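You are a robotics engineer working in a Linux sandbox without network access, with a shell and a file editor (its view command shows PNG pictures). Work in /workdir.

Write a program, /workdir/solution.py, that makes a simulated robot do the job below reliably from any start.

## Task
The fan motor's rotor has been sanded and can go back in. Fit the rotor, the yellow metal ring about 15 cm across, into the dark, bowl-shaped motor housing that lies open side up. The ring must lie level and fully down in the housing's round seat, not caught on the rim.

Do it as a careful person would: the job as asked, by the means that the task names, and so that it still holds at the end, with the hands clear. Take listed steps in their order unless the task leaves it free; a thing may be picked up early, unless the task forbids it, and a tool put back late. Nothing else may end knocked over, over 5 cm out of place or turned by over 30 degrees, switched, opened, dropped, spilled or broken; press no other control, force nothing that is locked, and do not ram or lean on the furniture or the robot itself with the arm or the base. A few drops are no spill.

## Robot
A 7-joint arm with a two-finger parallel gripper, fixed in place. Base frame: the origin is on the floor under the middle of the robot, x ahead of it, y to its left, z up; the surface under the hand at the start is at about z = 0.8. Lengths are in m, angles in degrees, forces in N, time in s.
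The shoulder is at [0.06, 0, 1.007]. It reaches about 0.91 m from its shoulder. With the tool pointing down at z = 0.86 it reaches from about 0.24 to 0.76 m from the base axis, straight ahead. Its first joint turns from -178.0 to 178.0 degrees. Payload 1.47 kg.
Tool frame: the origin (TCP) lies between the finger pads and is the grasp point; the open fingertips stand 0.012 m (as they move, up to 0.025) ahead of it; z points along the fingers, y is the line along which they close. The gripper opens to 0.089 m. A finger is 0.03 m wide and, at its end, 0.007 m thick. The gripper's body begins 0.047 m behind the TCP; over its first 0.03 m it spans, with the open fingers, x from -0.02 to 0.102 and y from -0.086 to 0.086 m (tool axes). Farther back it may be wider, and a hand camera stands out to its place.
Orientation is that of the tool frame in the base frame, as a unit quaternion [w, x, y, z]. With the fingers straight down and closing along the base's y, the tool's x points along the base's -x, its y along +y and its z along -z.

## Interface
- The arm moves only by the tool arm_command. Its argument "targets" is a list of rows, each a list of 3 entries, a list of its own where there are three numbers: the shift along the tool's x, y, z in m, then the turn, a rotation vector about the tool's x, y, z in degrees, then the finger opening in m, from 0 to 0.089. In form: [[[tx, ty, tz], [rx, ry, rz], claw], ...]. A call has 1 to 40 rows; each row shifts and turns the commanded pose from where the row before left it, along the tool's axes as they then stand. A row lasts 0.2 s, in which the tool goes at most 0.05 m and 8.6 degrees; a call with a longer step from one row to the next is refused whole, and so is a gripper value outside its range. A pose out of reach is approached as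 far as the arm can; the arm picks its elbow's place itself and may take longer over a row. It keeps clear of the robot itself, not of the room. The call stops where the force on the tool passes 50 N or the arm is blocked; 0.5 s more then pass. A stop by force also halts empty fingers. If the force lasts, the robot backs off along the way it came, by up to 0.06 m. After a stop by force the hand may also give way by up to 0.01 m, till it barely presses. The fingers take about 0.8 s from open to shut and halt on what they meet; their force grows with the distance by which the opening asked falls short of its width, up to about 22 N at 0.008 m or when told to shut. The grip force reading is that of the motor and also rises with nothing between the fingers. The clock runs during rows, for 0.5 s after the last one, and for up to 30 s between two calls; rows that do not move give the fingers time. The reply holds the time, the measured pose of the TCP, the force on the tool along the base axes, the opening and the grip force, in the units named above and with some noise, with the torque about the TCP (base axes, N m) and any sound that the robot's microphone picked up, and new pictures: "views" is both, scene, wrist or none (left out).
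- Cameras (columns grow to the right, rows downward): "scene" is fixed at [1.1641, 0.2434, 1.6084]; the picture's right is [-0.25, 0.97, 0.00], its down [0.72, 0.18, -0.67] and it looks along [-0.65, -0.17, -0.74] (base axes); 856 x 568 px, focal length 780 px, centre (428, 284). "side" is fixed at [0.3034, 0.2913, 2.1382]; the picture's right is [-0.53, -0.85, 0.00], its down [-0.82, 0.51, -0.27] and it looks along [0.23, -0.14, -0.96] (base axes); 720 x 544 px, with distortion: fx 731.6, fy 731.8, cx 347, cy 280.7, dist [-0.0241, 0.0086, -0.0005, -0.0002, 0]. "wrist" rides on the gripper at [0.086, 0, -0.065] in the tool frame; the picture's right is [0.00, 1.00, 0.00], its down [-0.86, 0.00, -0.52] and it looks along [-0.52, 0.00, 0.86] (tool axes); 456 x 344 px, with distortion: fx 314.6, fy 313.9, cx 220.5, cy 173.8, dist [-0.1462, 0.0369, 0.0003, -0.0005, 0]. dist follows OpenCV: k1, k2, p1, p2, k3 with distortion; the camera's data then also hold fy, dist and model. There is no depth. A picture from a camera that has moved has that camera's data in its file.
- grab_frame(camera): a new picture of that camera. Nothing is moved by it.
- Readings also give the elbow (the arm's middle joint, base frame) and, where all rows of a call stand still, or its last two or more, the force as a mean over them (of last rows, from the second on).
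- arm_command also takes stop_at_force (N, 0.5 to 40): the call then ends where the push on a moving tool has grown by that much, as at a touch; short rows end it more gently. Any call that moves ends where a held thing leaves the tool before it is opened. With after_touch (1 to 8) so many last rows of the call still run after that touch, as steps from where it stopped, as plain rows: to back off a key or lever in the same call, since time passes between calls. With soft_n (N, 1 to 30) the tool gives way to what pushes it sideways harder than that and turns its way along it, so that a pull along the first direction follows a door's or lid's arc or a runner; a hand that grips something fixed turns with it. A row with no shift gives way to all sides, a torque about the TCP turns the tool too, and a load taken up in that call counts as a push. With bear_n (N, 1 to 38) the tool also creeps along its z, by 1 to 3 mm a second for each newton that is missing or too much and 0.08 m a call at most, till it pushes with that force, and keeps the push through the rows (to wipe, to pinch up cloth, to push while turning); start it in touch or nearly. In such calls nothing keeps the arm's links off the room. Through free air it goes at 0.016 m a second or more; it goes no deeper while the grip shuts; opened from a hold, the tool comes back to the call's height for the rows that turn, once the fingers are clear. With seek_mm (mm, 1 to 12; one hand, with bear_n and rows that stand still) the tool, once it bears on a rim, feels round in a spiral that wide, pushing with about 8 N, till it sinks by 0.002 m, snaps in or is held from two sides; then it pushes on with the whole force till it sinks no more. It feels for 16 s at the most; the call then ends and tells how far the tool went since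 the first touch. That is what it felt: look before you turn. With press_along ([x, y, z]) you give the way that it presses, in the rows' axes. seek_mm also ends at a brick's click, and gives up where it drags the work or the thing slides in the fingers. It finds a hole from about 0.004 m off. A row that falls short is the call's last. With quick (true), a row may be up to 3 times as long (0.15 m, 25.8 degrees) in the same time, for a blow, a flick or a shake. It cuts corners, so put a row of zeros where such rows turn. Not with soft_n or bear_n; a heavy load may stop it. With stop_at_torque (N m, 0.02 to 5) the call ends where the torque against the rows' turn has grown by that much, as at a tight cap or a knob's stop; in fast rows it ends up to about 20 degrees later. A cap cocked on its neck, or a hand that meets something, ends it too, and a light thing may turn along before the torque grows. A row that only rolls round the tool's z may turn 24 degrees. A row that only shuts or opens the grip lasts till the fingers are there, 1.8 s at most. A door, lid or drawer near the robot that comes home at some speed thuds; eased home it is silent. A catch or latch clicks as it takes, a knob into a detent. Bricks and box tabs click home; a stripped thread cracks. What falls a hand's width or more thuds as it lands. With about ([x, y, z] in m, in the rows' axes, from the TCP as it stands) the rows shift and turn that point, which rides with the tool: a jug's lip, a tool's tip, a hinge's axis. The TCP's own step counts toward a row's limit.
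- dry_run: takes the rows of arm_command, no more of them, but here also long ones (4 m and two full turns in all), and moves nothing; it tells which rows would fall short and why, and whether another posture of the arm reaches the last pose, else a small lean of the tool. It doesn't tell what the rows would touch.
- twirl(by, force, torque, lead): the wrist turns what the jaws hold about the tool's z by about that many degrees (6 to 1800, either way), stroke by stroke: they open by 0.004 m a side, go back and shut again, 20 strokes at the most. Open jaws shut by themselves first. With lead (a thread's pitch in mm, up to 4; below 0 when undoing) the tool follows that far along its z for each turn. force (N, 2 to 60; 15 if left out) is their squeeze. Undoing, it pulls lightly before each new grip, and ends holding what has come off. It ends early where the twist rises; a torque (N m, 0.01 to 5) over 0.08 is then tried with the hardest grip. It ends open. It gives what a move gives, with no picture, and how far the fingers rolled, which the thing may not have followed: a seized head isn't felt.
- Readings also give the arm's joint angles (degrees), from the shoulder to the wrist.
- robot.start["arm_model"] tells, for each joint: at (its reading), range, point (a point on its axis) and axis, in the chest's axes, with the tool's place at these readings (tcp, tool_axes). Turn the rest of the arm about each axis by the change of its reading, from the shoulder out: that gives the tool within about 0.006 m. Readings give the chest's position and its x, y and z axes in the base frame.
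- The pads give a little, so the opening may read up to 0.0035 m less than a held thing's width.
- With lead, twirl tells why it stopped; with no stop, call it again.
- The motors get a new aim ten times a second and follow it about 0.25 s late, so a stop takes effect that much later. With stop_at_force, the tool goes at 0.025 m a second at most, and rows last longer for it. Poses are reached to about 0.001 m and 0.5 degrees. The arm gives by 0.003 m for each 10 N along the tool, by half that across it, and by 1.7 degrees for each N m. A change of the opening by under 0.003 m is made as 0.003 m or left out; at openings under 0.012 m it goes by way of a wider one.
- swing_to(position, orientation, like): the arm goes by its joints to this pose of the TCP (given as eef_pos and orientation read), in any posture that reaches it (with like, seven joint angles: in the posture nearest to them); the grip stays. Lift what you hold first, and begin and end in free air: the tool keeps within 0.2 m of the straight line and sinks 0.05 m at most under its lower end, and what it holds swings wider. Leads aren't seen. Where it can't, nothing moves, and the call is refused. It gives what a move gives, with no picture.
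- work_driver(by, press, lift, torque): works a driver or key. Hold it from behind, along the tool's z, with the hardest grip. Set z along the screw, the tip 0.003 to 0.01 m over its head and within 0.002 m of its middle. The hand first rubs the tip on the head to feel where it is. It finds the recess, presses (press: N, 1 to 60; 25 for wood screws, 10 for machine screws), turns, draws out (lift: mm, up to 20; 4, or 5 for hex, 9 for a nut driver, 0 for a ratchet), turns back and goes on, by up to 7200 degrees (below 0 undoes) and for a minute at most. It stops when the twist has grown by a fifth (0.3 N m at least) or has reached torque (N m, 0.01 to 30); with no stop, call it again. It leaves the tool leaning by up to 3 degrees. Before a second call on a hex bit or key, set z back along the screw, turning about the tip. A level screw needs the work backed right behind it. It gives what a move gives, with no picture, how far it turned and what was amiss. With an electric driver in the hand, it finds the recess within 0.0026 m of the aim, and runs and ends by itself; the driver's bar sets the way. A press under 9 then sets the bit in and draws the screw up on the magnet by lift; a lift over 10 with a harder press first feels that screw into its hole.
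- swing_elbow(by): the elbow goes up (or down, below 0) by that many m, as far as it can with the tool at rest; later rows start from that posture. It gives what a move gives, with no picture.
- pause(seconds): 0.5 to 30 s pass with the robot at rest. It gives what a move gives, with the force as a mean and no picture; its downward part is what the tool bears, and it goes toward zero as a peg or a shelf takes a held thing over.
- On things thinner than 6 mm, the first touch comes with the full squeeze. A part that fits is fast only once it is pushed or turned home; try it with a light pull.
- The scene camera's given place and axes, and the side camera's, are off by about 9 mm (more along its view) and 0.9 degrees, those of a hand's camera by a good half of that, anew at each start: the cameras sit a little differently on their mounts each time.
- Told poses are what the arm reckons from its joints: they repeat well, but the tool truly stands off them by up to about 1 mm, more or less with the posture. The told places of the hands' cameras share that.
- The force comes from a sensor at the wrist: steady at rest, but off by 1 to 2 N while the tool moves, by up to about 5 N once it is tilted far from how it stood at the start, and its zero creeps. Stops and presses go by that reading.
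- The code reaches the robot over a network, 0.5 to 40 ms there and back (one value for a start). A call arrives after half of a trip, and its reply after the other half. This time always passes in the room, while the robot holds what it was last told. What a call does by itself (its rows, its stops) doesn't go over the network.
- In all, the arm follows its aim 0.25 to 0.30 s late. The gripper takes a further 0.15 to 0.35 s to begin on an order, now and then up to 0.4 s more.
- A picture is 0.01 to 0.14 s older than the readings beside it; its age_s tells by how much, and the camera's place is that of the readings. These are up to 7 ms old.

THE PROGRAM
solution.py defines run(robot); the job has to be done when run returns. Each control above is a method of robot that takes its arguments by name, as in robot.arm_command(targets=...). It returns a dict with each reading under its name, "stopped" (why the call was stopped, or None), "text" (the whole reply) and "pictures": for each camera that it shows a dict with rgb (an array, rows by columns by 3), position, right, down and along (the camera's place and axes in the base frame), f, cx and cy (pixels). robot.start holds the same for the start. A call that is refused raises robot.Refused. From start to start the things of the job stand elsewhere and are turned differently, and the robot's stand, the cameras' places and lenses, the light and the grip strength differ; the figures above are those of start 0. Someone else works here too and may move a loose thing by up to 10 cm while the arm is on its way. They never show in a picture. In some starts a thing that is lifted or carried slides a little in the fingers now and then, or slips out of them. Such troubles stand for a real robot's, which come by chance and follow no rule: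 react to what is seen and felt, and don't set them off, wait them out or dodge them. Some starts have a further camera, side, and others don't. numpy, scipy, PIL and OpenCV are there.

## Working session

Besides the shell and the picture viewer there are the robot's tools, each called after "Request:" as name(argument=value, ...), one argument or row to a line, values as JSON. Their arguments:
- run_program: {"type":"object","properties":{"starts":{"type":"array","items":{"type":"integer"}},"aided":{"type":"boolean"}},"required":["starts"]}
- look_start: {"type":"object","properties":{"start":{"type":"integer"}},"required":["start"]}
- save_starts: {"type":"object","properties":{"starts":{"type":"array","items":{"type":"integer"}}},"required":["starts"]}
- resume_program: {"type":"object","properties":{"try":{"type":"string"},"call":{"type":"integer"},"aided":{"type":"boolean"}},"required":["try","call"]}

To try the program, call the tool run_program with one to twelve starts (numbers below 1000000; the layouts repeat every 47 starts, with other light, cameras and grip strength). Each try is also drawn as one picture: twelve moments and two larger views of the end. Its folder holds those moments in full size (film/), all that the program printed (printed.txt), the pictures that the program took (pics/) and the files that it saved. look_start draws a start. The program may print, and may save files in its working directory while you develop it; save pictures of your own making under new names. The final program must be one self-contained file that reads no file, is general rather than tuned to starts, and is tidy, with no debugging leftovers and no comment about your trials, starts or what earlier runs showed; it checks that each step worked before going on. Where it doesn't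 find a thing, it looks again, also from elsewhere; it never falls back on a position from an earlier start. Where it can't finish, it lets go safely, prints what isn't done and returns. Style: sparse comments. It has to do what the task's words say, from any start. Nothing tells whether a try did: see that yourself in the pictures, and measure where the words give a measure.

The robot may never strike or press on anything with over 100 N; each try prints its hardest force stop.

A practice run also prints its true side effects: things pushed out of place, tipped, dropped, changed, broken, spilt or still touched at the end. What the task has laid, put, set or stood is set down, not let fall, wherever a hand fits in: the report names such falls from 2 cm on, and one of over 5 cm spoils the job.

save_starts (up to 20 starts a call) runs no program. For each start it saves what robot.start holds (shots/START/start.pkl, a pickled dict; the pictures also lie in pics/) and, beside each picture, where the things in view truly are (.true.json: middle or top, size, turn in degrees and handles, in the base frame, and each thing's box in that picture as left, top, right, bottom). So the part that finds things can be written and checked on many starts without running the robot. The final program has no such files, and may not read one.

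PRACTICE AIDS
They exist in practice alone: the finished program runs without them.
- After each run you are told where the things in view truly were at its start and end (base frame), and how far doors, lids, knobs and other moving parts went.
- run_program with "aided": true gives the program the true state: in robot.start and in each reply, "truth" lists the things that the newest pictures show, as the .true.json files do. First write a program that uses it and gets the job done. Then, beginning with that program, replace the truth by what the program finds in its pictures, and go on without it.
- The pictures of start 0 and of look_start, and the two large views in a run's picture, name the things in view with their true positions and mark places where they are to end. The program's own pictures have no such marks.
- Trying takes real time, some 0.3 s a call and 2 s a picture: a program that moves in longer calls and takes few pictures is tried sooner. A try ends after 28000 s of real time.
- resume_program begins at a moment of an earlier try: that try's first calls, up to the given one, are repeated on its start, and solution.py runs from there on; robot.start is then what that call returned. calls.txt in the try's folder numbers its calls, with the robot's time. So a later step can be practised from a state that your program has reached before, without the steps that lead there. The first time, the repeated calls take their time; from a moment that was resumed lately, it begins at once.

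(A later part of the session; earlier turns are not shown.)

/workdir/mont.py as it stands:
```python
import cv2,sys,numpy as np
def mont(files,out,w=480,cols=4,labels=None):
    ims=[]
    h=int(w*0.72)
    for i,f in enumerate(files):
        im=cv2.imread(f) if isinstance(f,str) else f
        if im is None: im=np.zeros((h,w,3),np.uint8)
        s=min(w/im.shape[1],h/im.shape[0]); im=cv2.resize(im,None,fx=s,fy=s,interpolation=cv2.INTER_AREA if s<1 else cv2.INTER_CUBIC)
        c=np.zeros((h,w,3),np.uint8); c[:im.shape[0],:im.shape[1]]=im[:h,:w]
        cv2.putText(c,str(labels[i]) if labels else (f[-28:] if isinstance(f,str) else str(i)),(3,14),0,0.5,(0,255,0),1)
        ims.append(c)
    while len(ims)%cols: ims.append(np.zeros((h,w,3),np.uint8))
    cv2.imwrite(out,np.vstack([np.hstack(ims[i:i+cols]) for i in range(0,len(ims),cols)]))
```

View /tmp/m_side.png

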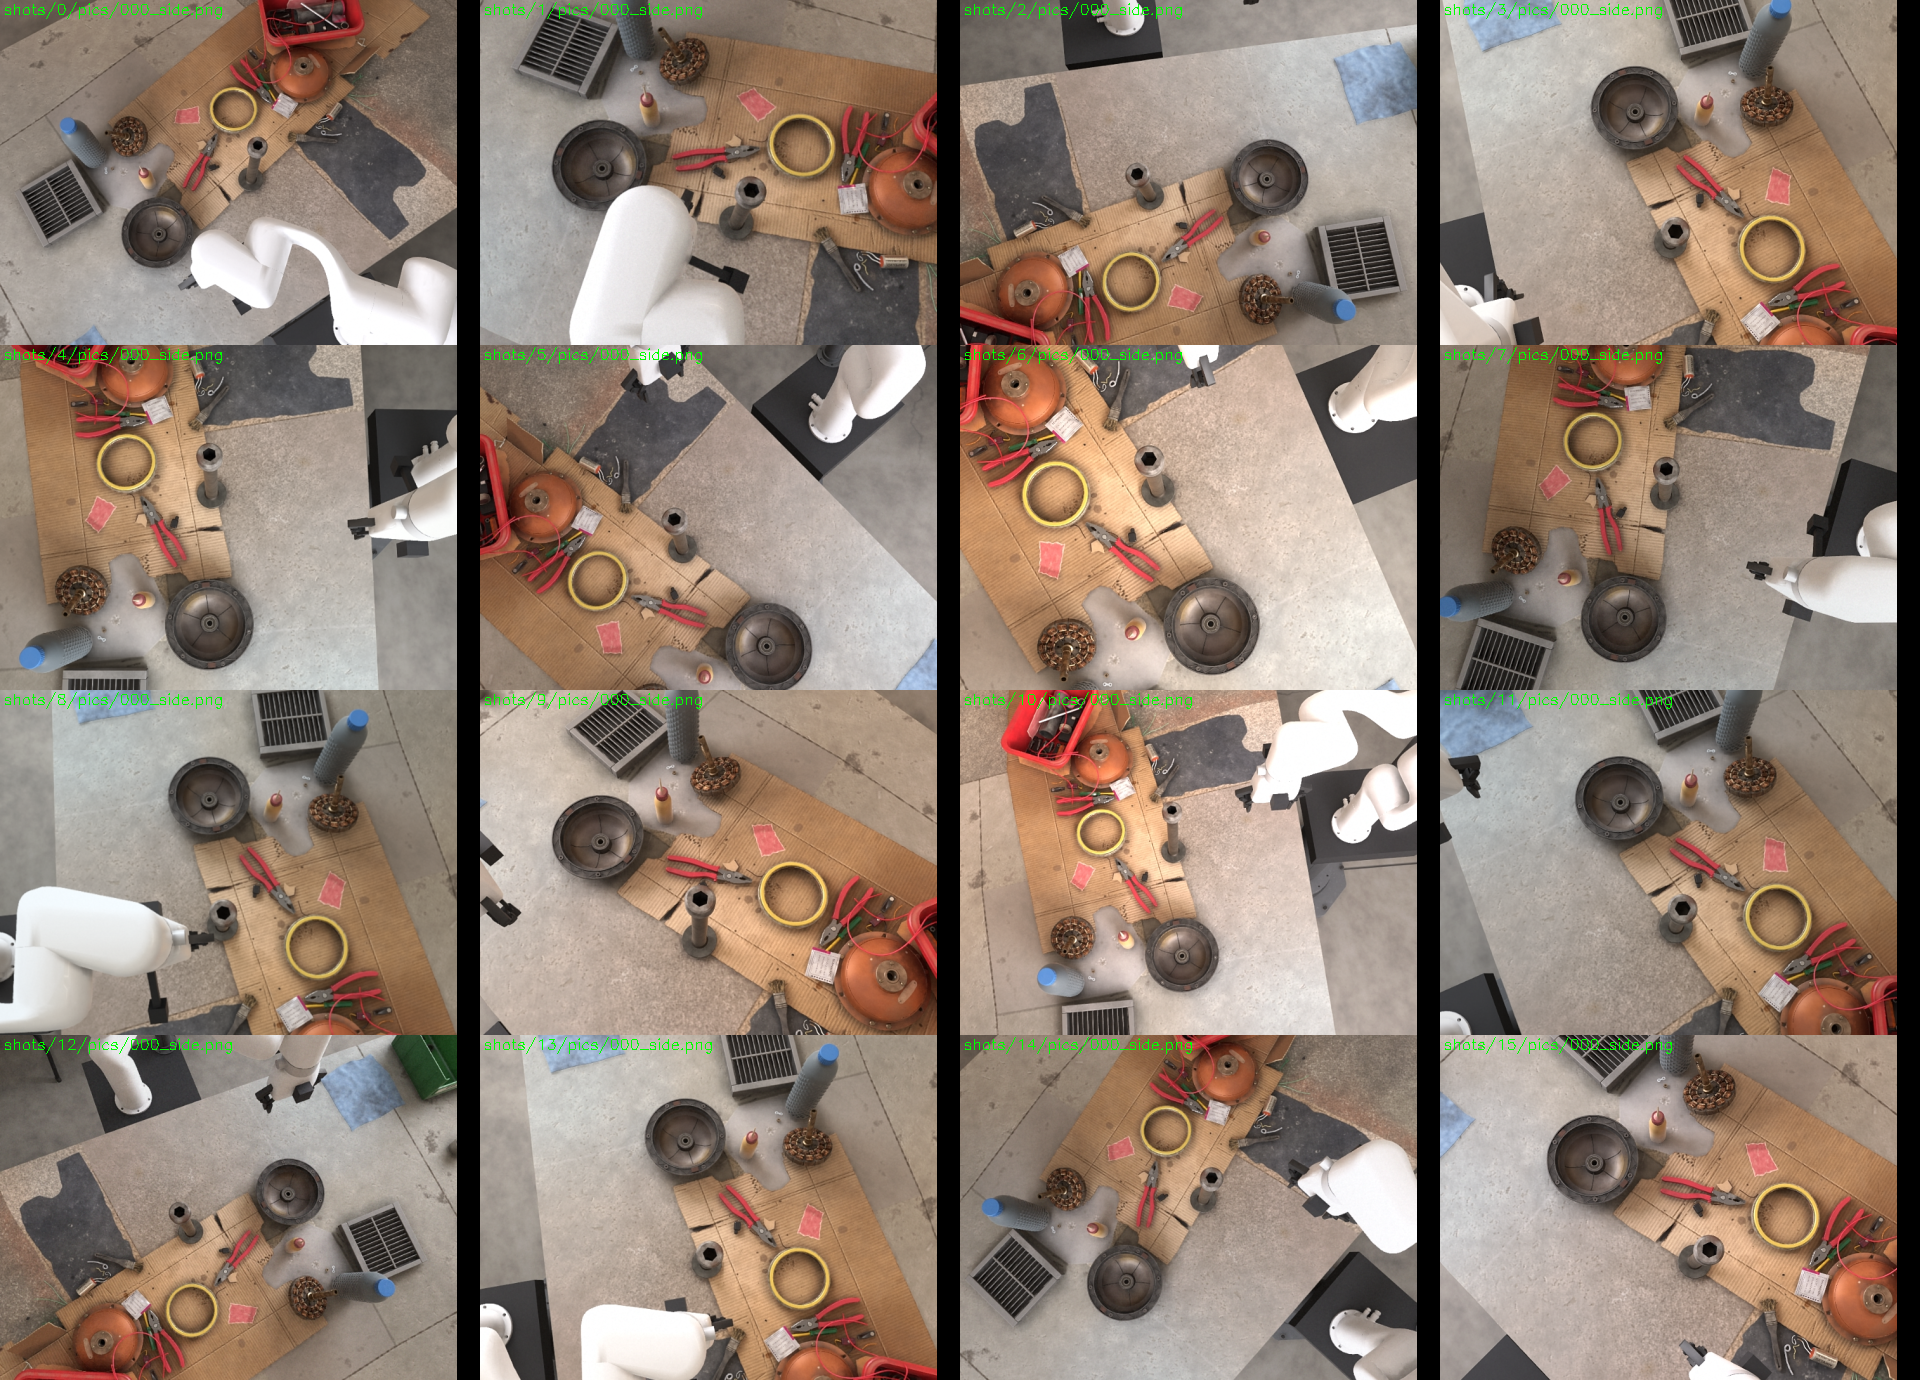

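```bash
cd /workdir; cat > lib0.py <<'E'
import numpy as np, cv2, pickle
from scipy.spatial.transform import Rotation as Rot

def pose(r):
    w,x,y,z=r['orientation']
    return np.array(r['eef_pos'],float),Rot.from_quat([x,y,z,w]).as_matrix()
def quat(R):
    x,y,z,w=Rot.from_matrix(R).as_quat(); return [w,x,y,z]
def down(yaw,lean=0,roll=0):
    "tool x heading = yaw"
    c,s=np.cos(np.radians(yaw)),np.sin(np.radians(yaw))
    R=np.array([[c,s,0],[s,-c,0],[0,0,-1.]])
    return R@Rot.from_euler('y',lean,degrees=True).as_matrix()@Rot.from_euler('x',roll,degrees=True).as_matrix()
class Arm:
    def __init__(s,robot):
        s.robot=robot; s.r=robot.start; s.claw=0.089; s.log=[]
    def rows(s,p1,R1,step=0.04,turn=8):
        p,R=pose(s.r); p1=np.array(p1,float)
        if R1 is None: R1=R
        rv=Rot.from_matrix(R.T@R1).as_rotvec()
        n=int(max(1,np.ceil(np.linalg.norm(p1-p)/step),np.ceil(np.degrees(np.linalg.norm(rv))/turn)))
        out=[]
        for i in range(n):
            Ri=R@Rot.from_rotvec(rv*i/n).as_matrix()
            out.append([list(Ri.T@(p1-p)/n),list(np.degrees(rv)/n),s.claw])
        return out
    def go(s,p1,R1=None,step=0.04,tag='',**k):
        s.r=s.robot.arm_command(targets=s.rows(p1,R1,step),**k); s.show(tag); return s.r
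    def grip(s,w,tag='grip',n=1,**k):
        s.claw=w; s.r=s.robot.arm_command(targets=[[[0,0,0],[0,0,0],w]]*n,**k); s.show(tag)
    def pause(s,t=0.5,tag='pause'):
        s.r=s.robot.pause(seconds=t); s.show(tag)
    def swing(s,p,R,like=None):
        k={} if like is None else {'like':list(map(float,like))}
        s.r=s.robot.swing_to(position=list(map(float,p)),orientation=quat(R),**k); s.show('swing')
    def show(s,tag):
        r=s.r; print(tag,r['time'],r['eef_pos'],'F',r['ft_force'],'T',r['ft_torque'],'w',r['gripper_width'],r['finger_force'],np.round(r['joint angles']).astype(int).tolist(),r['stopped'])
    def snap(s,cam='wrist',tag=''):
        r=s.robot.grab_frame(camera=cam)
        s.log.append(dict(tag=tag,cam=cam,pic=r['pictures'][cam],r={k:v for k,v in s.r.items() if k!='pictures'},truth=r.get('truth')))
        pickle.dump(s.log,open('log.pkl','wb'))
        return r
E
cat lib0.py > solution.py; cat >> solution.py <<'E'
def run(robot):
    a=Arm(robot)
    print([m for m in dir(robot) if not m.startswith('_')])
    H=np.array([0.576,0.338,0])
    a.go([0.52,0.338,1.06],down(180)); r=a.snap(); print(r.keys(), r['text'])
    a.go([0.55,0.338,0.98],down(180)); a.snap(); print(a.r['text'])
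    a.go([0.55,0.338,0.92],down(180)); a.snap()
    a.go([0.44,0.338,0.92],down(180)); 
    a.go([0.44,0.338,0.88],down(180,-25)); a.snap()
    a.grip(0.012); a.snap(); a.snap('scene'); a.snap('side')
    a.go([0.40,0.338,0.95],down(180))
    for z in (0.84,0.87,0.95,1.05,1.15):
      for rr in (0.55,0.6,0.65,0.68,0.70,0.71,0.72,0.73):
        p=[0.06+rr*np.cos(0.78),rr*np.sin(0.78),z]
        t=robot.dry_run(targets=a.rows(p,None))
        if 'short' in t['text'] and 'no row' not in t['text'].lower():
            print(z,rr,t); break
    print(robot.dry_run(targets=a.rows([0.4,0.3,1.0],None)))
E
```

```text
(no output)
```

Request:
run_program(
  starts=[0],
  aided=true,
)

```text
start 0: the program ran to its end; ended at 10 s after 41 calls; force stops 0; side effects: none; picture: runs/003_start0/film.png
truly, at the start (base frame, m): rotor ring middle [0.787, -0.049, 0.815], turned 90.0 degrees; rotor seat of the housing top [0.576, 0.338, 0.828], turned 90.0 degrees; steel pipe stand middle [0.576, 0.025, 0.953], turned 90.0 degrees; dark motor housing middle [0.576, 0.338, 0.827], turned 90.0 degrees; old ball bearing middle [0.576, 0.338, 0.816], turned 90.0 degrees; red nozzle cap middle [0.726, 0.285, 0.939], turned 90.0 degrees; tan oil bottle middle [0.726, 0.285, 0.859], turned 90.0 degrees
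truly, at the end (base frame, m): rotor ring middle [0.787, -0.049, 0.815], turned 90.0 degrees; rotor seat of the housing top [0.576, 0.338, 0.828], turned 90.0 degrees; dark motor housing middle [0.576, 0.338, 0.827], turned 90.0 degrees; old ball bearing middle [0.576, 0.338, 0.816], turned 90.0 degrees; red nozzle cap middle [0.726, 0.285, 0.939], turned 90.0 degrees; tan oil bottle middle [0.726, 0.285, 0.859], turned 90.0 degrees; steel pipe stand middle [0.576, 0.025, 0.953], turned 90.0 degrees; red combination pliers middle [0.693, 0.117, 0.81], turned -58.0 degrees; black taped joint middle [0.665, 0.097, 0.809], turned 75.0 degrees; jaw of the red combination pliers middle [0.699, 0.134, 0.81], turned to -0.0 degrees (shut 0.0, open 32.0); white wire curl middle [0.681, 0.104, 0.804], turned 90.0 degrees; blue rag middle [0.34, 0.71, 0.801], its own corners [[0.459, 0.617, 0.801], [0.435, 0.823, 0.801], [0.228, 0.795, 0.801], [0.253, 0.595, 0.802]], 96% lying open; torn cardboard scrap middle [0.748, 0.094, 0.805], turned 90.0 degrees
truly, parts that move: jaw of the red combination pliers turns from 0 (shut) to 32 (open) degrees: -0 at the start, -0 to -0 on the way, -0 at the end
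': [[0.459, 0.617, 0.801], [0.435, 0.823, 0.801], [0.228, 0.795, 0.801], [0.253, 0.595, 0.802]], 'lies_open': 0.96}, {'name': 'torn cardboard scrap', 'centre': [0.748, 0.094, 0.805], 'size': [0.034, 0.029, 0.003], 'yaw': 90.0, 'tilt': 0, 'foot_top_z': [0.803, 0.806]}], 'pictures': {}}
{'stopped': None, 'text': 'every row is in reach', 'every row is in reach': '', 'truth': [{'name': 'rotor ring', 'centre': [0.787, -0.049, 0.815], 'size': [0.15, 0.15, 0.024], 'yaw': 90.0, 'tilt': 0, 'foot_top_z': [0.803, 0.827]}, {'name': 'rotor seat of the housing', 'top': [0.576, 0.338, 0.828], 'size': [0.153, 0.153], 'yaw': 90.0}, {'name': 'dark motor housing', 'centre': [0.576, 0.338, 0.827], 'size': [0.2, 0.196, 0.055], 'yaw': 90.0, 'tilt': 0, 'foot_top_z': [0.8, 0.855]}, {'name': 'old ball bearing', 'centre': [0.576, 0.338, 0.816], 'size': [0.032, 0.03, 0.01], 'yaw': 90.0, 'tilt': 0, 'foot_top_z': [0.811, 0.821]}, {'name': 'red nozzle cap', 'centre': [0.726, 0.285, 0.939], 'size': [0.026, 0.026, 0.07], 'yaw': 90.0, 'tilt': 0, 'foot_top_z': [0.904, 0.974]}, {'name': 'tan oil bottle', 'centre': [0.726, 0.285, 0.859], 'size': [0.037, 0.037, 0.118], 'yaw': 90.0, 'tilt': 0, 'foot_top_z': [0.8, 0.918]}, {'name': 'steel pipe stand', 'centre': [0.576, 0.025, 0.953], 'size': [0.074, 0.073, 0.3], 'yaw': 90.0, 'tilt': 0, 'foot_top_z': [0.803, 1.103], 'handles': [[0.576, 0.025, 0.953]]}, {'name': 'red combination pliers', 'centre': [0.693, 0.117, 0.81], 'size': [0.198, 0.036, 0.014], 'yaw': -58.0, 'tilt': 0, 'foot_top_z': [0.803, 0.817]}, {'name': 'black taped joint', 'centre': [0.665, 0.097, 0.809], 'size': [0.031, 0.017, 0.012], 'yaw': 75.0, 'tilt': 0, 'foot_top_z': [0.803, 0.815]}, {'name': 'jaw of the red combination pliers', 'centre': [0.699, 0.134, 0.81], 'moves': 'turns', 'axis': [0.0, 0.0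, -1.0], 'pivot': [0.722, 0.078, 0.81], 'now': -0.0, 'shut_open': [0.0, 32.0]}, {'name': 'white wire curl', 'centre': [0.681, 0.104, 0.804], 'size': [0.026, 0.021, 0.003], 'yaw': 90.0, 'tilt': 0, 'foot_top_z': [0.803, 0.806]}, {'name': 'blue rag', 'centre': [0.34, 0.71, 0.801], 'corners': [[0.228, 0.795, 0.801], [0.253, 0.595, 0.802], [0.459, 0.617, 0.801], [0.435, 0.823, 0.801]], 'top_z': 0.807, 'own_corners': [[0.459, 0.617, 0.801], [0.435, 0.823, 0.801], [0.228, 0.795, 0.801], [0.253, 0.595, 0.802]], 'lies_open': 0.96}, {'name': 'torn cardboard scrap', 'centre': [0.748, 0.094, 0.805], 'size': [0.034, 0.029, 0.003], 'yaw': 90.0, 'tilt': 0, 'foot_top_z': [0.803, 0.806]}], 'pictures': {}}
```

```bash
cd /workdir/runs/003_start0; ls . pics; cut -c1-330 printed.txt; cd /workdir; python3 -c "
from mont import *
import pickle
L=pickle.load(open('runs/003_start0/log.pkl','rb'))
mont([l['pic']['rgb'][:,:,::-1] for l in [L[1],L[2],L[4],L[5]]],'/tmp/a.png',w=900,cols=2)"
```

```text
.:
calls.txt
film
film.png
log.pkl
pics
printed.txt
solution.py

pics:
000_scene.json
000_scene.png
000_side.json
000_side.png
000_wrist.json
000_wrist.png
002_wrist.json
002_wrist.png
004_wrist.json
004_wrist.png
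006_wrist.json
006_wrist.png
010_wrist.json
010_wrist.png
012_wrist.json
012_wrist.png
013_scene.json
013_scene.png
014_side.json
014_side.png
['Refused', 'start']
 1.6 [0.5203, 0.3388, 1.0611] F [0.1, -0.1, 0.6] T [0.01, 0.0, 0.0] w 0.0888 0.1 [38, 20, -3, 76, 1, 84, -144] None
dict_keys(['stopped', 'text', 'taken', 'truth', 'pictures']) taken
 2.8 [0.5503, 0.3376, 0.9794] F [0.1, 0.1, 0.3] T [-0.01, 0.01, 0.0] w 0.0888 0.1 [36, 24, -2, 82, 1, 73, -146] None
time: 2.8
eef_pos: [0.5503, 0.3376, 0.9794]
orientation: [0.0, -0.001, 1.0, 0.0]
ft_force: [0.1, 0.1, 0.3]
ft_torque: [-0.01, 0.01, 0.0]
gripper_width: 0.0888
finger_force: 0.1
joint angles: [36.2, 24.5, -2.2, 82.4, 0.9, 73.2, -146.1]
elbow: [0.1981, 0.0981, 1.252]
joints allow a turn about the tool's z of: [340.0, -30.0]
chest position: [-0.0, -0.0001, 1.0071]
chest axes: [[1.0, 0.0, 0.0], [0.0, 1.0, 0.0], [0.0, 0.0, 1.0]]
 3.8 [0.5503, 0.3371, 0.9199] F [-0.1, -0.2, 0.0] T [0.03, -0.02, 0.0] w 0.0888 0.0 [36, 26, -2, 90, 1, 64, -145] None
 5.1 [0.4389, 0.3384, 0.9201] F [0.2, -0.2, -0.1] T [0.04, 0.02, 0.0] w 0.0888 0.1 [40, 10, 2, 113, 0, 57, -138] None
 6.5 [0.4403, 0.3377, 0.8803] F [0.1, 0.1, 0.0] T [-0.04, 0.02, 0.0] w 0.0888 0.0 [46, 5, 0, 132, -36, 30, -105] None
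grip 8.2 [0.4403, 0.3377, 0.8802] F [0.3, 0.0, -0.2] T [-0.01, 0.04, 0.02] w 0.012 0.0 [46, 5, 0, 132, -36, 30, -105] None
 9.7 [0.3997, 0.3385, 0.9493] F [0.3, 0.1, -0.8] T [-0.02, 0.05, -0.01] w 0.012 0.0 [42, 3, 2, 117, 0, 60, -135] None
0.84 0.73 {'stopped': None, 'text': 'would fall short: row 7 (row 7: the arm is stretched; short by 0.011 m and 0.0 degrees; no clear posture reaches the last pose from here; it does with the tool turned by [11.0, -11.0, 0.0] degrees about the base axes)', 'would fall short': 'row 7 (row 7: the arm is stretched; short by 0.011 m
0.87 0.72 {'stopped': None, 'text': 'would fall short: row 7 (row 7: the arm is stretched; short by 0.005 m and 0.0 degrees; no clear posture reaches the last pose from here; it does with the tool turned by [11.0, -11.0, 0.0] degrees about the base axes)', 'would fall short': 'row 7 (row 7: the arm is stretched; short by 0.005 m
0.95 0.7 {'stopped': None, 'text': 'would fall short: row 6 (row 6: the arm is stretched; short by 0.004 m and 0.0 degrees; no clear posture reaches the last pose from here; it does with the tool turned by [11.0, -11.0, 0.0] degrees about the base axes)', 'would fall short': 'row 6 (row 6: the arm is stretched; short by 0.004 m 
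1.05 0.68 {'stopped': None, 'text': 'would fall short: row 6 (row 6: the arm is stretched; short by 0.021 m and 0.0 degrees; no clear posture reaches the last pose from here; it does with the tool turned by [11.0, -11.0, 0.0] degrees about the base axes)', 'would fall short': 'row 6 (row 6: the arm is stretched; short by 0.021 m
1.15 0.6 {'stopped': None, 'text': 'would fall short: row 6 (row 6: the arm is stretched; short by 0.006 m and 0.0 degrees; no clear posture reaches the last pose from here; it does with the tool turned by [11.0, -11.0, 0.0] degrees about the base axes)', 'would fall short': 'row 6 (row 6: the arm is stretched; short by 0.006 m 
{'stopped': None, 'text': 'every row is in reach', 'every row is in reach': '', 'truth': [{'name': 'rotor ring', 'centre': [0.787, -0.049, 0.815], 'size': [0.15, 0.15, 0.024], 'yaw': 90.0, 'tilt': 0, 'foot_top_z': [0.803, 0.827]}, {'name': 'rotor seat of the housing', 'top': [0.576, 0.338, 0.828], 'size': [0.153, 0.153], 'yaw': 
```

View /tmp/a.png

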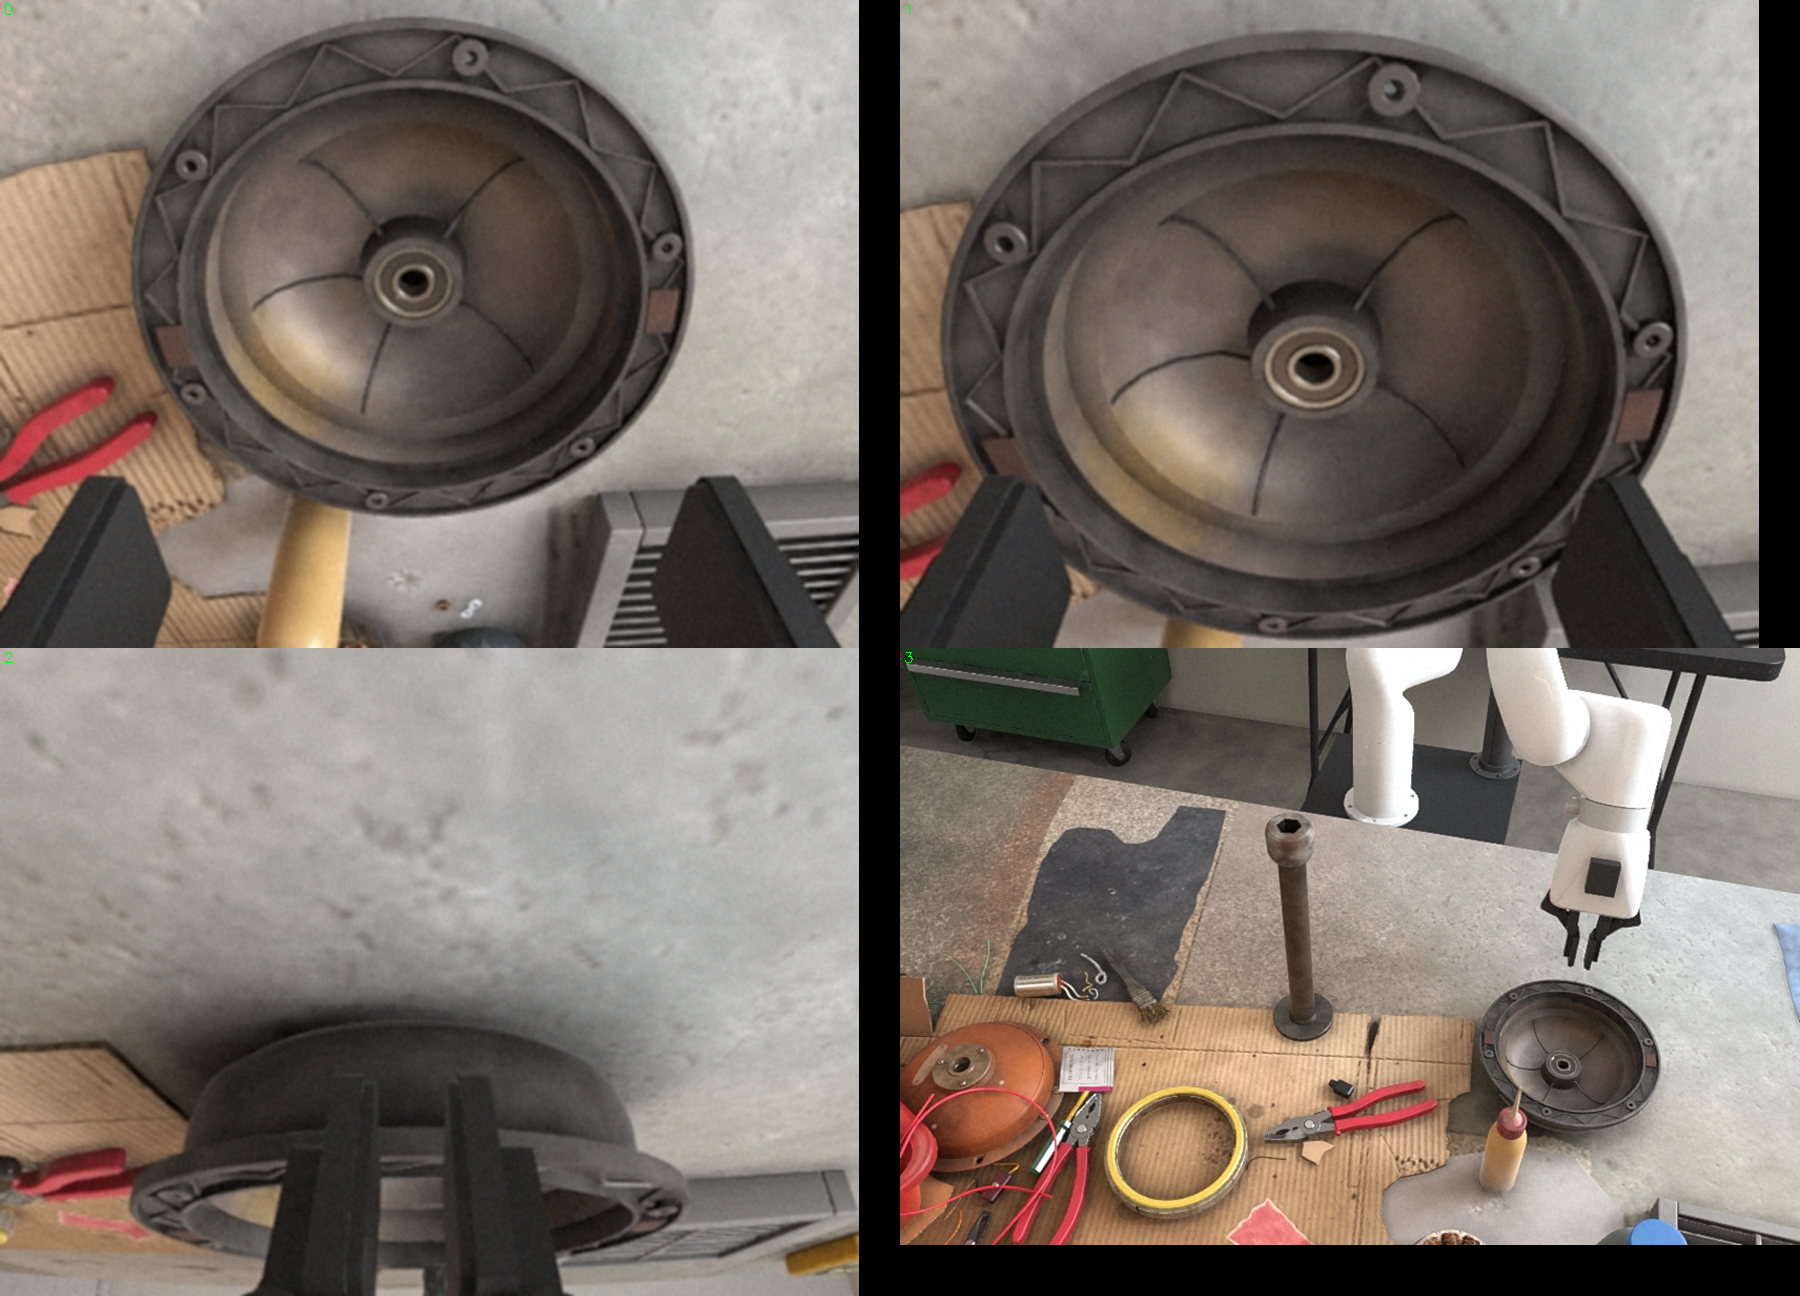

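```bash
cd /workdir; cat >> lib0.py <<'E'
class Kin:
    def __init__(s,start):
        m=start['arm_model']; o=np.array(start['chest position'])
        s.at=np.array(m['at']); s.range=np.array(m['range']); s.pt=np.array(m['point'])+o
        s.ax=np.array(m['axis']); s.ax/=np.linalg.norm(s.ax,axis=1)[:,None]
        s.tcp=np.array(m['tcp'])+o; s.R=pose(start)[1]
    def fk(s,q):
        Rs=Rot.from_rotvec(s.ax*np.radians(q-s.at)[:,None]).as_matrix()
        R=np.eye(3); t=np.zeros(3); P=[];A=[]
        for i in range(7):
            P.append(R@s.pt[i]+t); A.append(R@s.ax[i])
            t=t+R@(s.pt[i]-Rs[i]@s.pt[i]); R=R@Rs[i]
        return R@s.tcp+t,R@s.R,np.array(P),np.array(A)
    def ik(s,p,R,j3=0):
        d=np.array(p)-s.pt[0]; az=np.degrees(np.arctan2(d[1],d[0]))
        yaw=np.degrees(np.arctan2(R[1,0],R[0,0]))
        q=np.array([az,25,j3,80,0,75,(az-yaw+180)%360-180.])
        for it in range(60):
            t,Q,P,A=s.fk(q)
            e=np.r_[p-t,Rot.from_matrix(R@Q.T).as_rotvec()*0.3]
            if np.linalg.norm(e)<1e-4: return q
            J=np.vstack([np.cross(A,t-P).T,A.T*0.3]); J[:,2]=0
            dq=np.degrees(J.T@np.linalg.solve(J@J.T+1e-5*np.eye(6),e))
            q=q+dq*min(1,15/np.abs(dq).max())
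        return None
def tr(r,name='rotor ring'):
    for t in r.get('truth') or []:
        if t['name']==name: return {k:t[k] for k in ('centre','tilt','foot_top_z','yaw')}
E
cat lib0.py > solution.py; cat >> solution.py <<'E'
def run(robot):
    a=Arm(robot); K=Kin(robot.start)
    def sw(p,R):
        q=K.ik(np.array(p),R); print('want',np.round(q,1)); a.swing(p,R,q); print(np.round(K.fk(np.array(a.r['joint angles']))[0],4))
    sw([0.38,0.2,1.0],down(30))
    for w in (0.0,0.013,0.03):
        a.grip(w); a.go([0.38,0.2,0.835],down(30))
        a.go([0.38,0.2,0.81],step=0.001,stop_at_force=3,tag='touch'); a.pause(); a.go([0.38,0.2,0.835])
    a.go([0.38,0.2,1.0])
    sw([0.40,-0.13,1.0],down(-45))
    a.grip(0.089)
    a.go([0.70,-0.11,0.96],down(-45)); a.snap(); a.snap('scene'); a.snap('side')
    a.go([0.70,-0.11,0.96],down(135)@Rot.from_euler('z',90,degrees=True).as_matrix()); a.snap()
    a.go([0.70,-0.11,0.96],down(-45))
    C=np.array([0.787,-0.049,0]); g=C+0.0685*np.array([-.7071,-.7071,0])
    a.grip(0.035)
    for depth in (0.018,0.012,0.008,0.005):
        a.go(g+[0,0,0.88],down(-45)); 
        a.go(g+[0,0,0.827+0.025-depth],down(-45),step=0.01,tag='down %g'%depth); a.grip(0); a.pause(); 
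        a.go(g+[0,0,0.89],down(-45),step=0.008); a.pause(); print(tr(a.snap()))
        a.pause(5);print(tr(a.snap('scene')))
        a.go(g+[0,0,0.827+0.025-depth],down(-45),step=0.005); a.grip(0.035); r=a.snap(); print(tr(r))
        C[:2]=tr(r)['centre'][:2]; g=C+0.0685*np.array([-.7071,-.7071,0])
    a.snap('side')
    a.go(g+[0,0,0.9])
E
```

```text
(no output)
```

Request:
run_program(
  starts=[0],
  aided=true,
)

```text
start 0: the program ran to its end; ended at 117 s after 77 calls; force stops 0; side effects: none; picture: runs/004_start0/film.png
truly, at the start (base frame, m): rotor ring middle [0.787, -0.049, 0.815], turned 90.0 degrees; rotor seat of the housing top [0.576, 0.338, 0.828], turned 90.0 degrees; steel pipe stand middle [0.576, 0.025, 0.953], turned 90.0 degrees; dark motor housing middle [0.576, 0.338, 0.827], turned 90.0 degrees; old ball bearing middle [0.576, 0.338, 0.816], turned 90.0 degrees; red nozzle cap middle [0.726, 0.285, 0.939], turned 90.0 degrees; tan oil bottle middle [0.726, 0.285, 0.859], turned 90.0 degrees
truly, at the end (base frame, m): rotor ring middle [0.783, -0.058, 0.815], turned 89.0 degrees; rotor seat of the housing top [0.576, 0.338, 0.828], turned 90.0 degrees; dark grease crumb middle [0.691, -0.134, 0.805], turned 120.0 degrees; torn foil wrapper middle [0.716, -0.191, 0.813], its own corners [[0.757, -0.204, 0.82], [0.733, -0.153, 0.806], [0.676, -0.18, 0.804], [0.7, -0.231, 0.816]], 100% lying open; green flat screwdriver middle [0.777, -0.181, 0.81], turned -93.0 degrees; slotted blade screw middle [0.755, -0.208, 0.817], turned 90.0 degrees; slotted blade screw middle [0.789, -0.206, 0.817], turned 90.0 degrees; jaw of the old red pliers middle [0.845, -0.139, 0.81], turned to 0.0 degrees (shut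 0.0, open 32.0); old red pliers middle [0.838, -0.161, 0.81], turned -177.0 degrees; brown wire offcut middle [0.774, 0.046, 0.804], turned 90.0 degrees; small hub screw middle [0.756, -0.287, 0.863], turned 90.0 degrees; flattened carton middle [0.845, -0.235, 0.802], turned 101.0 degrees; small hub screw middle [0.798, -0.282, 0.863], turned 90.0 degrees; maroon thermal fuse middle [0.864, -0.225, 0.808], turned 82.0 degrees; old dusting brush middle [0.58, -0.205, 0.806], turned 52.0 degrees; round hub plate middle [0.778, -0.297, 0.863], turned 90.0 degrees
truly, parts that move: jaw of the red combination pliers turns from 0 (shut) to 32 (open) degrees: -0 at the start, -0 to -0 on the way, -0 at the end; jaw of the old red pliers turns from 0 (shut) to 32 (open) degrees: 0 at the start, 0 to 0 on the way, 0 at the end
0.7396, -0.1009, 0.8838] F [0.2, 0.0, 0.2] T [0.0, 0.03, 0.0] w 0.0 17.0 [-10, 51, 3, 55, -2, 74, 38] stopped in row 6: the held thing left the tool; the commanded pose is now the measured one
pause 89.1 [0.7397, -0.1009, 0.8837] F [0.5, -0.2, 0.1] T [0.04, 0.07, 0.0] w 0.0 16.5 [-10, 51, 3, 55, -2, 74, 38] None
{'centre': [0.785, -0.055, 0.815], 'tilt': 0, 'foot_top_z': [0.803, 0.827], 'yaw': 90.0}
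pause 94.6 [0.7397, -0.1009, 0.8837] F [0.4, -0.1, -0.1] T [0.01, 0.05, 0.0] w 0.0 16.5 [-10, 51, 3, 55, -2, 74, 38] None
{'centre': [0.785, -0.055, 0.815], 'tilt': 0, 'foot_top_z': [0.803, 0.827], 'yaw': 90.0}
 96.8 [0.7398, -0.0999, 0.8517] F [-2.6, 0.7, 10.7] T [0.08, 0.19, 0.0] w 0.0 15.2 [-10, 52, 3, 59, -2, 69, 38] None
grip 98.6 [0.7401, -0.0999, 0.8516] F [0.3, 0.1, 0.0] T [-0.02, 0.04, 0.0] w 0.0348 0.1 [-10, 52, 3, 59, -2, 69, 38] None
{'centre': [0.785, -0.055, 0.815], 'tilt': 0, 'foot_top_z': [0.803, 0.827], 'yaw': 90.0}
 99.4 [0.7355, -0.1039, 0.8724] F [0.0, 0.0, 0.0] T [0.0, 0.0, 0.0] w 0.0348 0.1 [-10, 50, 3, 59, -2, 71, 37] None
down 0.005 100.6 [0.7366, -0.1033, 0.8472] F [0.4, 0.1, 0.6] T [0.0, 0.05, 0.0] w 0.0348 0.0 [-10, 52, 3, 59, -2, 69, 37] None
grip 101.9 [0.7373, -0.1026, 0.8479] F [2.3, 1.4, 1.4] T [0.0, 0.0, -0.02] w 0.0096 22.1 [-10, 52, 3, 59, -2, 69, 37] None
pause 102.9 [0.7372, -0.1027, 0.8479] F [2.4, 1.8, 1.5] T [-0.08, -0.07, 0.0] w 0.0096 21.9 [-10, 52, 3, 59, -2, 69, 37] None
 104.7 [0.7353, -0.1039, 0.8891] F [0.2, 0.1, 0.0] T [0.0, 0.04, 0.0] w 0.0 17.6 [-10, 50, 2, 57, -2, 74, 38] stopped in row 6: the held thing left the tool; the commanded pose is now the measured one
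pause 105.7 [0.7354, -0.1039, 0.8892] F [0.3, 0.0, 0.2] T [0.01, 0.04, 0.0] w 0.0 17.8 [-10, 50, 2, 57, -2, 74, 38] None
{'centre': [0.783, -0.058, 0.815], 'tilt': 0, 'foot_top_z': [0.803, 0.827], 'yaw': 89.0}
pause 111.2 [0.7354, -0.1039, 0.8893] F [0.3, 0.1, 0.3] T [-0.01, 0.03, 0.0] w 0.0 18.1 [-10, 50, 2, 57, -2, 74, 38] None
{'centre': [0.783, -0.058, 0.815], 'tilt': 0, 'foot_top_z': [0.803, 0.827], 'yaw': 89.0}
 113.6 [0.7367, -0.104, 0.8517] F [-2.5, 0.5, 6.9] T [0.07, 0.15, 0.02] w 0.0 15.7 [-10, 51, 2, 60, -2, 69, 37] None
grip 115.4 [0.7365, -0.104, 0.8516] F [0.1, 0.0, 0.3] T [0.01, 0.02, 0.0] w 0.0348 0.1 [-10, 51, 2, 60, -2, 69, 37] None
{'centre': [0.783, -0.058, 0.815], 'tilt': 0, 'foot_top_z': [0.803, 0.827], 'yaw': 89.0}
 116.6 [0.7345, -0.1067, 0.8954] F [0.0, 0.2, 0.6] T [-0.04, 0.0, 0.0] w 0.0348 0.1 [-10, 49, 2, 56, -2, 75, 37] None
```

```bash
cd /workdir/runs/004_start0; cut -c1-170 printed.txt | head -56; cd /workdir; python3 -c "
from mont import *
import pickle
L=pickle.load(open('runs/004_start0/log.pkl','rb'))
mont([l['pic']['rgb'][:,:,::-1] for l in L[:6]],'/tmp/a.png',w=640,cols=3)"
```

```text
want [ 3.200e+01 -1.890e+01  0.000e+00  1.306e+02 -1.000e-01  6.840e+01
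  2.100e+00]
swing 3.6 [0.3797, 0.2001, 0.9997] F [0.3, 0.2, -0.1] T [-0.03, 0.04, 0.0] w 0.0888 0.0 [30, -19, 2, 130, 1, 69, 2] None
[0.3794 0.1998 0.9994]
grip 5.4 [0.3799, 0.2, 0.9998] F [0.0, 0.1, 0.0] T [-0.01, 0.0, 0.0] w 0.0 18.0 [30, -19, 2, 130, 1, 69, 2] None
 6.9 [0.3805, 0.2003, 0.8347] F [0.0, 0.0, -0.2] T [0.0, 0.0, 0.0] w 0.0 18.3 [29, -4, 3, 146, 0, 38, 2] None
touch 10.1 [0.3806, 0.2003, 0.8243] F [0.4, 0.0, 0.4] T [-0.01, 0.06, 0.0] w 0.0 18.6 [29, -3, 3, 147, 0, 36, 2] stopped in row 13: the force on the tool changed by as mu
pause 11.1 [0.3806, 0.2003, 0.8243] F [0.2, 0.1, 0.1] T [-0.02, 0.04, 0.0] w 0.0 18.1 [29, -3, 3, 147, 0, 36, 2] None
 11.9 [0.3797, 0.2001, 0.8351] F [0.2, 0.1, -0.3] T [-0.02, 0.03, 0.0] w 0.0 17.5 [29, -5, 3, 147, 0, 38, 2] None
grip 13.2 [0.3797, 0.2001, 0.8351] F [0.1, -0.1, -0.2] T [0.02, 0.02, 0.0] w 0.0127 0.0 [29, -5, 3, 147, 0, 38, 2] None
 14.0 [0.3797, 0.2001, 0.8351] F [0.2, -0.2, -0.2] T [0.03, 0.02, 0.0] w 0.0127 0.0 [29, -5, 3, 147, 0, 38, 2] None
touch 16.9 [0.3805, 0.2001, 0.8252] F [0.4, -0.1, 0.4] T [0.01, 0.05, 0.0] w 0.0127 0.0 [29, -3, 3, 147, 0, 36, 2] stopped in row 12: the force on the tool changed by as 
pause 18.0 [0.3805, 0.2001, 0.8252] F [0.3, 0.0, 0.4] T [0.0, 0.04, 0.0] w 0.0127 0.1 [29, -3, 3, 147, 0, 36, 2] None
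 18.7 [0.3798, 0.1998, 0.8353] F [0.1, 0.0, -0.1] T [0.01, 0.01, 0.0] w 0.0127 0.1 [29, -5, 3, 147, 0, 38, 2] None
grip 20.1 [0.3799, 0.1998, 0.8352] F [0.2, -0.1, -0.2] T [0.03, 0.03, 0.0] w 0.03 0.0 [29, -5, 3, 147, 0, 38, 2] None
 20.8 [0.3798, 0.1997, 0.8342] F [0.2, -0.1, 0.1] T [0.02, 0.02, 0.0] w 0.03 0.0 [29, -5, 3, 147, 0, 38, 2] None
touch 23.8 [0.38, 0.2, 0.825] F [0.1, -0.2, 0.4] T [0.01, 0.05, 0.0] w 0.03 0.0 [29, -3, 3, 147, 0, 36, 2] stopped in row 12: the force on the tool changed by as much as 
pause 24.8 [0.3801, 0.2, 0.825] F [0.3, -0.1, -0.1] T [0.02, 0.04, 0.0] w 0.03 0.1 [29, -3, 3, 147, 0, 36, 2] None
 25.6 [0.3794, 0.1998, 0.8348] F [0.1, 0.1, -0.3] T [-0.01, 0.02, 0.0] w 0.03 0.0 [29, -5, 3, 147, 0, 38, 2] None
 27.1 [0.3799, 0.2002, 0.9997] F [0.2, -0.1, -0.3] T [0.02, 0.04, 0.0] w 0.03 0.0 [28, -19, 3, 131, 1, 68, 1] None
want [-2.090e+01 -2.160e+01  0.000e+00  1.329e+02 -1.000e-01  6.880e+01
  2.420e+01]
swing 29.6 [0.4, -0.13, 1.0001] F [0.3, -0.2, -0.1] T [0.03, 0.05, 0.0] w 0.03 0.1 [-21, -22, 0, 133, 0, 69, 24] None
[ 0.3997 -0.1299  0.9997]
grip 32.0 [0.3998, -0.1303, 1.0] F [0.2, 0.0, -0.1] T [0.0, 0.03, 0.0] w 0.0888 0.0 [-21, -22, 0, 133, 0, 69, 24] None
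 34.1 [0.6996, -0.1098, 0.9591] F [0.2, -0.2, 0.2] T [0.02, 0.02, 0.0] w 0.0888 0.0 [-12, 38, 4, 64, -2, 78, 37] None
 37.2 [0.6996, -0.1095, 0.9603] F [0.3, -0.1, 0.1] T [0.01, 0.04, 0.0] w 0.0888 0.0 [-21, 39, 18, 65, -12, 78, -49] None
 40.4 [0.6999, -0.1099, 0.9601] F [0.3, -0.2, -0.1] T [0.04, 0.04, 0.0] w 0.0888 0.1 [-13, 38, 5, 64, -3, 78, 37] None
grip 42.1 [0.6999, -0.11, 0.9604] F [0.2, -0.2, -0.2] T [0.03, 0.03, 0.0] w 0.0352 0.0 [-13, 38, 5, 64, -3, 78, 37] None
 44.0 [0.7389, -0.0972, 0.8807] F [0.0, 0.1, 0.0] T [-0.02, 0.0, 0.0] w 0.0352 0.1 [-11, 51, 5, 56, -4, 73, 38] None
down 0.018 46.4 [0.7386, -0.0973, 0.8343] F [0.1, 0.1, 0.1] T [-0.01, 0.01, 0.0] w 0.0352 0.1 [-11, 52, 4, 61, -4, 67, 38] None
grip 47.8 [0.7389, -0.0972, 0.8336] F [1.3, 0.9, 0.3] T [-0.09, -0.04, 0.01] w 0.0148 22.1 [-11, 52, 4, 61, -4, 67, 38] None
pause 48.8 [0.7389, -0.0972, 0.8336] F [0.7, 1.2, 0.3] T [-0.04, 0.01, -0.03] w 0.0148 21.9 [-11, 52, 4, 61, -4, 67, 38] None
 50.9 [0.7377, -0.0974, 0.8905] F [0.2, 0.0, -5.3] T [-0.22, 0.29, 0.01] w 0.0179 22.1 [-10, 50, 4, 56, -4, 74, 39] None
pause 52.0 [0.7378, -0.0974, 0.8904] F [0.1, -0.2, -5.1] T [-0.2, 0.26, 0.0] w 0.0185 21.6 [-10, 50, 4, 56, -3, 74, 39] None
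{'centre': [0.782, -0.054, 0.843], 'tilt': 23, 'foot_top_z': [0.79, 0.895], 'yaw': 92.0}
pause 57.5 [0.7378, -0.0973, 0.8904] F [0.1, -0.1, -5.1] T [-0.21, 0.24, 0.0] w 0.0185 22.2 [-10, 50, 4, 56, -3, 74, 39] None
{'centre': [0.782, -0.054, 0.843], 'tilt': 23, 'foot_top_z': [0.79, 0.895], 'yaw': 92.0}
 60.5 [0.7399, -0.097, 0.8402] F [-3.2, -0.1, 4.9] T [0.08, 0.25, 0.05] w 0.0148 22.3 [-10, 52, 4, 60, -3, 68, 38] None
grip 62.5 [0.7399, -0.097, 0.8402] F [0.1, 0.0, 0.0] T [0.0, 0.01, 0.0] w 0.0345 0.2 [-10, 52, 4, 60, -3, 68, 38] None
{'centre': [0.788, -0.05, 0.815], 'tilt': 0, 'foot_top_z': [0.803, 0.827], 'yaw': 90.0}
 64.1 [0.7391, -0.0986, 0.8729] F [0.5, 0.1, 0.5] T [-0.02, 0.07, 0.0] w 0.0345 0.1 [-10, 51, 4, 58, -3, 72, 38] None
down 0.012 66.2 [0.739, -0.0986, 0.8406] F [0.3, -0.2, 0.1] T [0.03, 0.05, 0.0] w 0.0345 0.0 [-10, 52, 4, 59, -3, 68, 38] None
grip 67.8 [0.7392, -0.0977, 0.8406] F [1.6, 0.8, 0.0] T [0.12, -0.06, 0.04] w 0.0148 22.3 [-10, 52, 4, 59, -3, 68, 38] None
pause 68.8 [0.739, -0.0979, 0.8406] F [1.3, 1.6, 0.4] T [-0.01, 0.06, -0.01] w 0.0148 22.2 [-10, 52, 4, 59, -3, 68, 38] None
 70.8 [0.7393, -0.0995, 0.8906] F [-0.2, -0.2, -3.9] T [-0.14, 0.1, -0.02] w 0.0152 22.2 [-10, 51, 3, 54, -3, 75, 38] None
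pause 71.8 [0.7392, -0.0993, 0.8903] F [0.2, -0.7, -3.8] T [-0.17, 0.1, -0.08] w 0.0152 22.0 [-10, 51, 3, 55, -3, 75, 38] None
{'centre': [0.783, -0.056, 0.839], 'tilt': 20, 'foot_top_z': [0.792, 0.887], 'yaw': 91.0}
pause 77.3 [0.7393, -0.0992, 0.8902] F [0.2, -0.5, -3.8] T [-0.16, 0.06, -0.08] w 0.0152 22.4 [-10, 51, 3, 55, -3, 75, 38] None
{'centre': [0.783, -0.056, 0.839], 'tilt': 20, 'foot_top_z': [0.792, 0.887], 'yaw': 91.0}
 80.1 [0.7411, -0.0987, 0.849] F [-4.2, 0.1, 9.0] T [-0.01, 0.16, 0.03] w 0.0096 22.4 [-10, 52, 3, 59, -3, 69, 38] None
grip 82.1 [0.741, -0.0986, 0.8491] F [0.0, 0.0, 0.1] T [0.0, -0.01, 0.0] w 0.0352 0.1 [-10, 52, 3, 59, -3, 69, 38] None
{'centre': [0.788, -0.052, 0.815], 'tilt': 0, 'foot_top_z': [0.803, 0.827], 'yaw': 90.0}
 83.1 [0.7395, -0.0997, 0.8711] F [0.4, 0.1, 0.5] T [-0.01, 0.05, 0.0] w 0.0352 0.0 [-10, 52, 3, 56, -3, 72, 38] None
down 0.008 84.2 [0.7394, -0.1011, 0.8438] F [0.3, 0.1, 0.2] T [-0.02, 0.04, 0.0] w 0.0352 0.0 [-10, 53, 3, 59, -3, 69, 38] None
grip 85.6 [0.7398, -0.1002, 0.8439] F [0.7, 1.8, 0.9] T [0.0, -0.11, 0.03] w 0.0148 21.9 [-10, 53, 3, 59, -3, 69, 38] None
```

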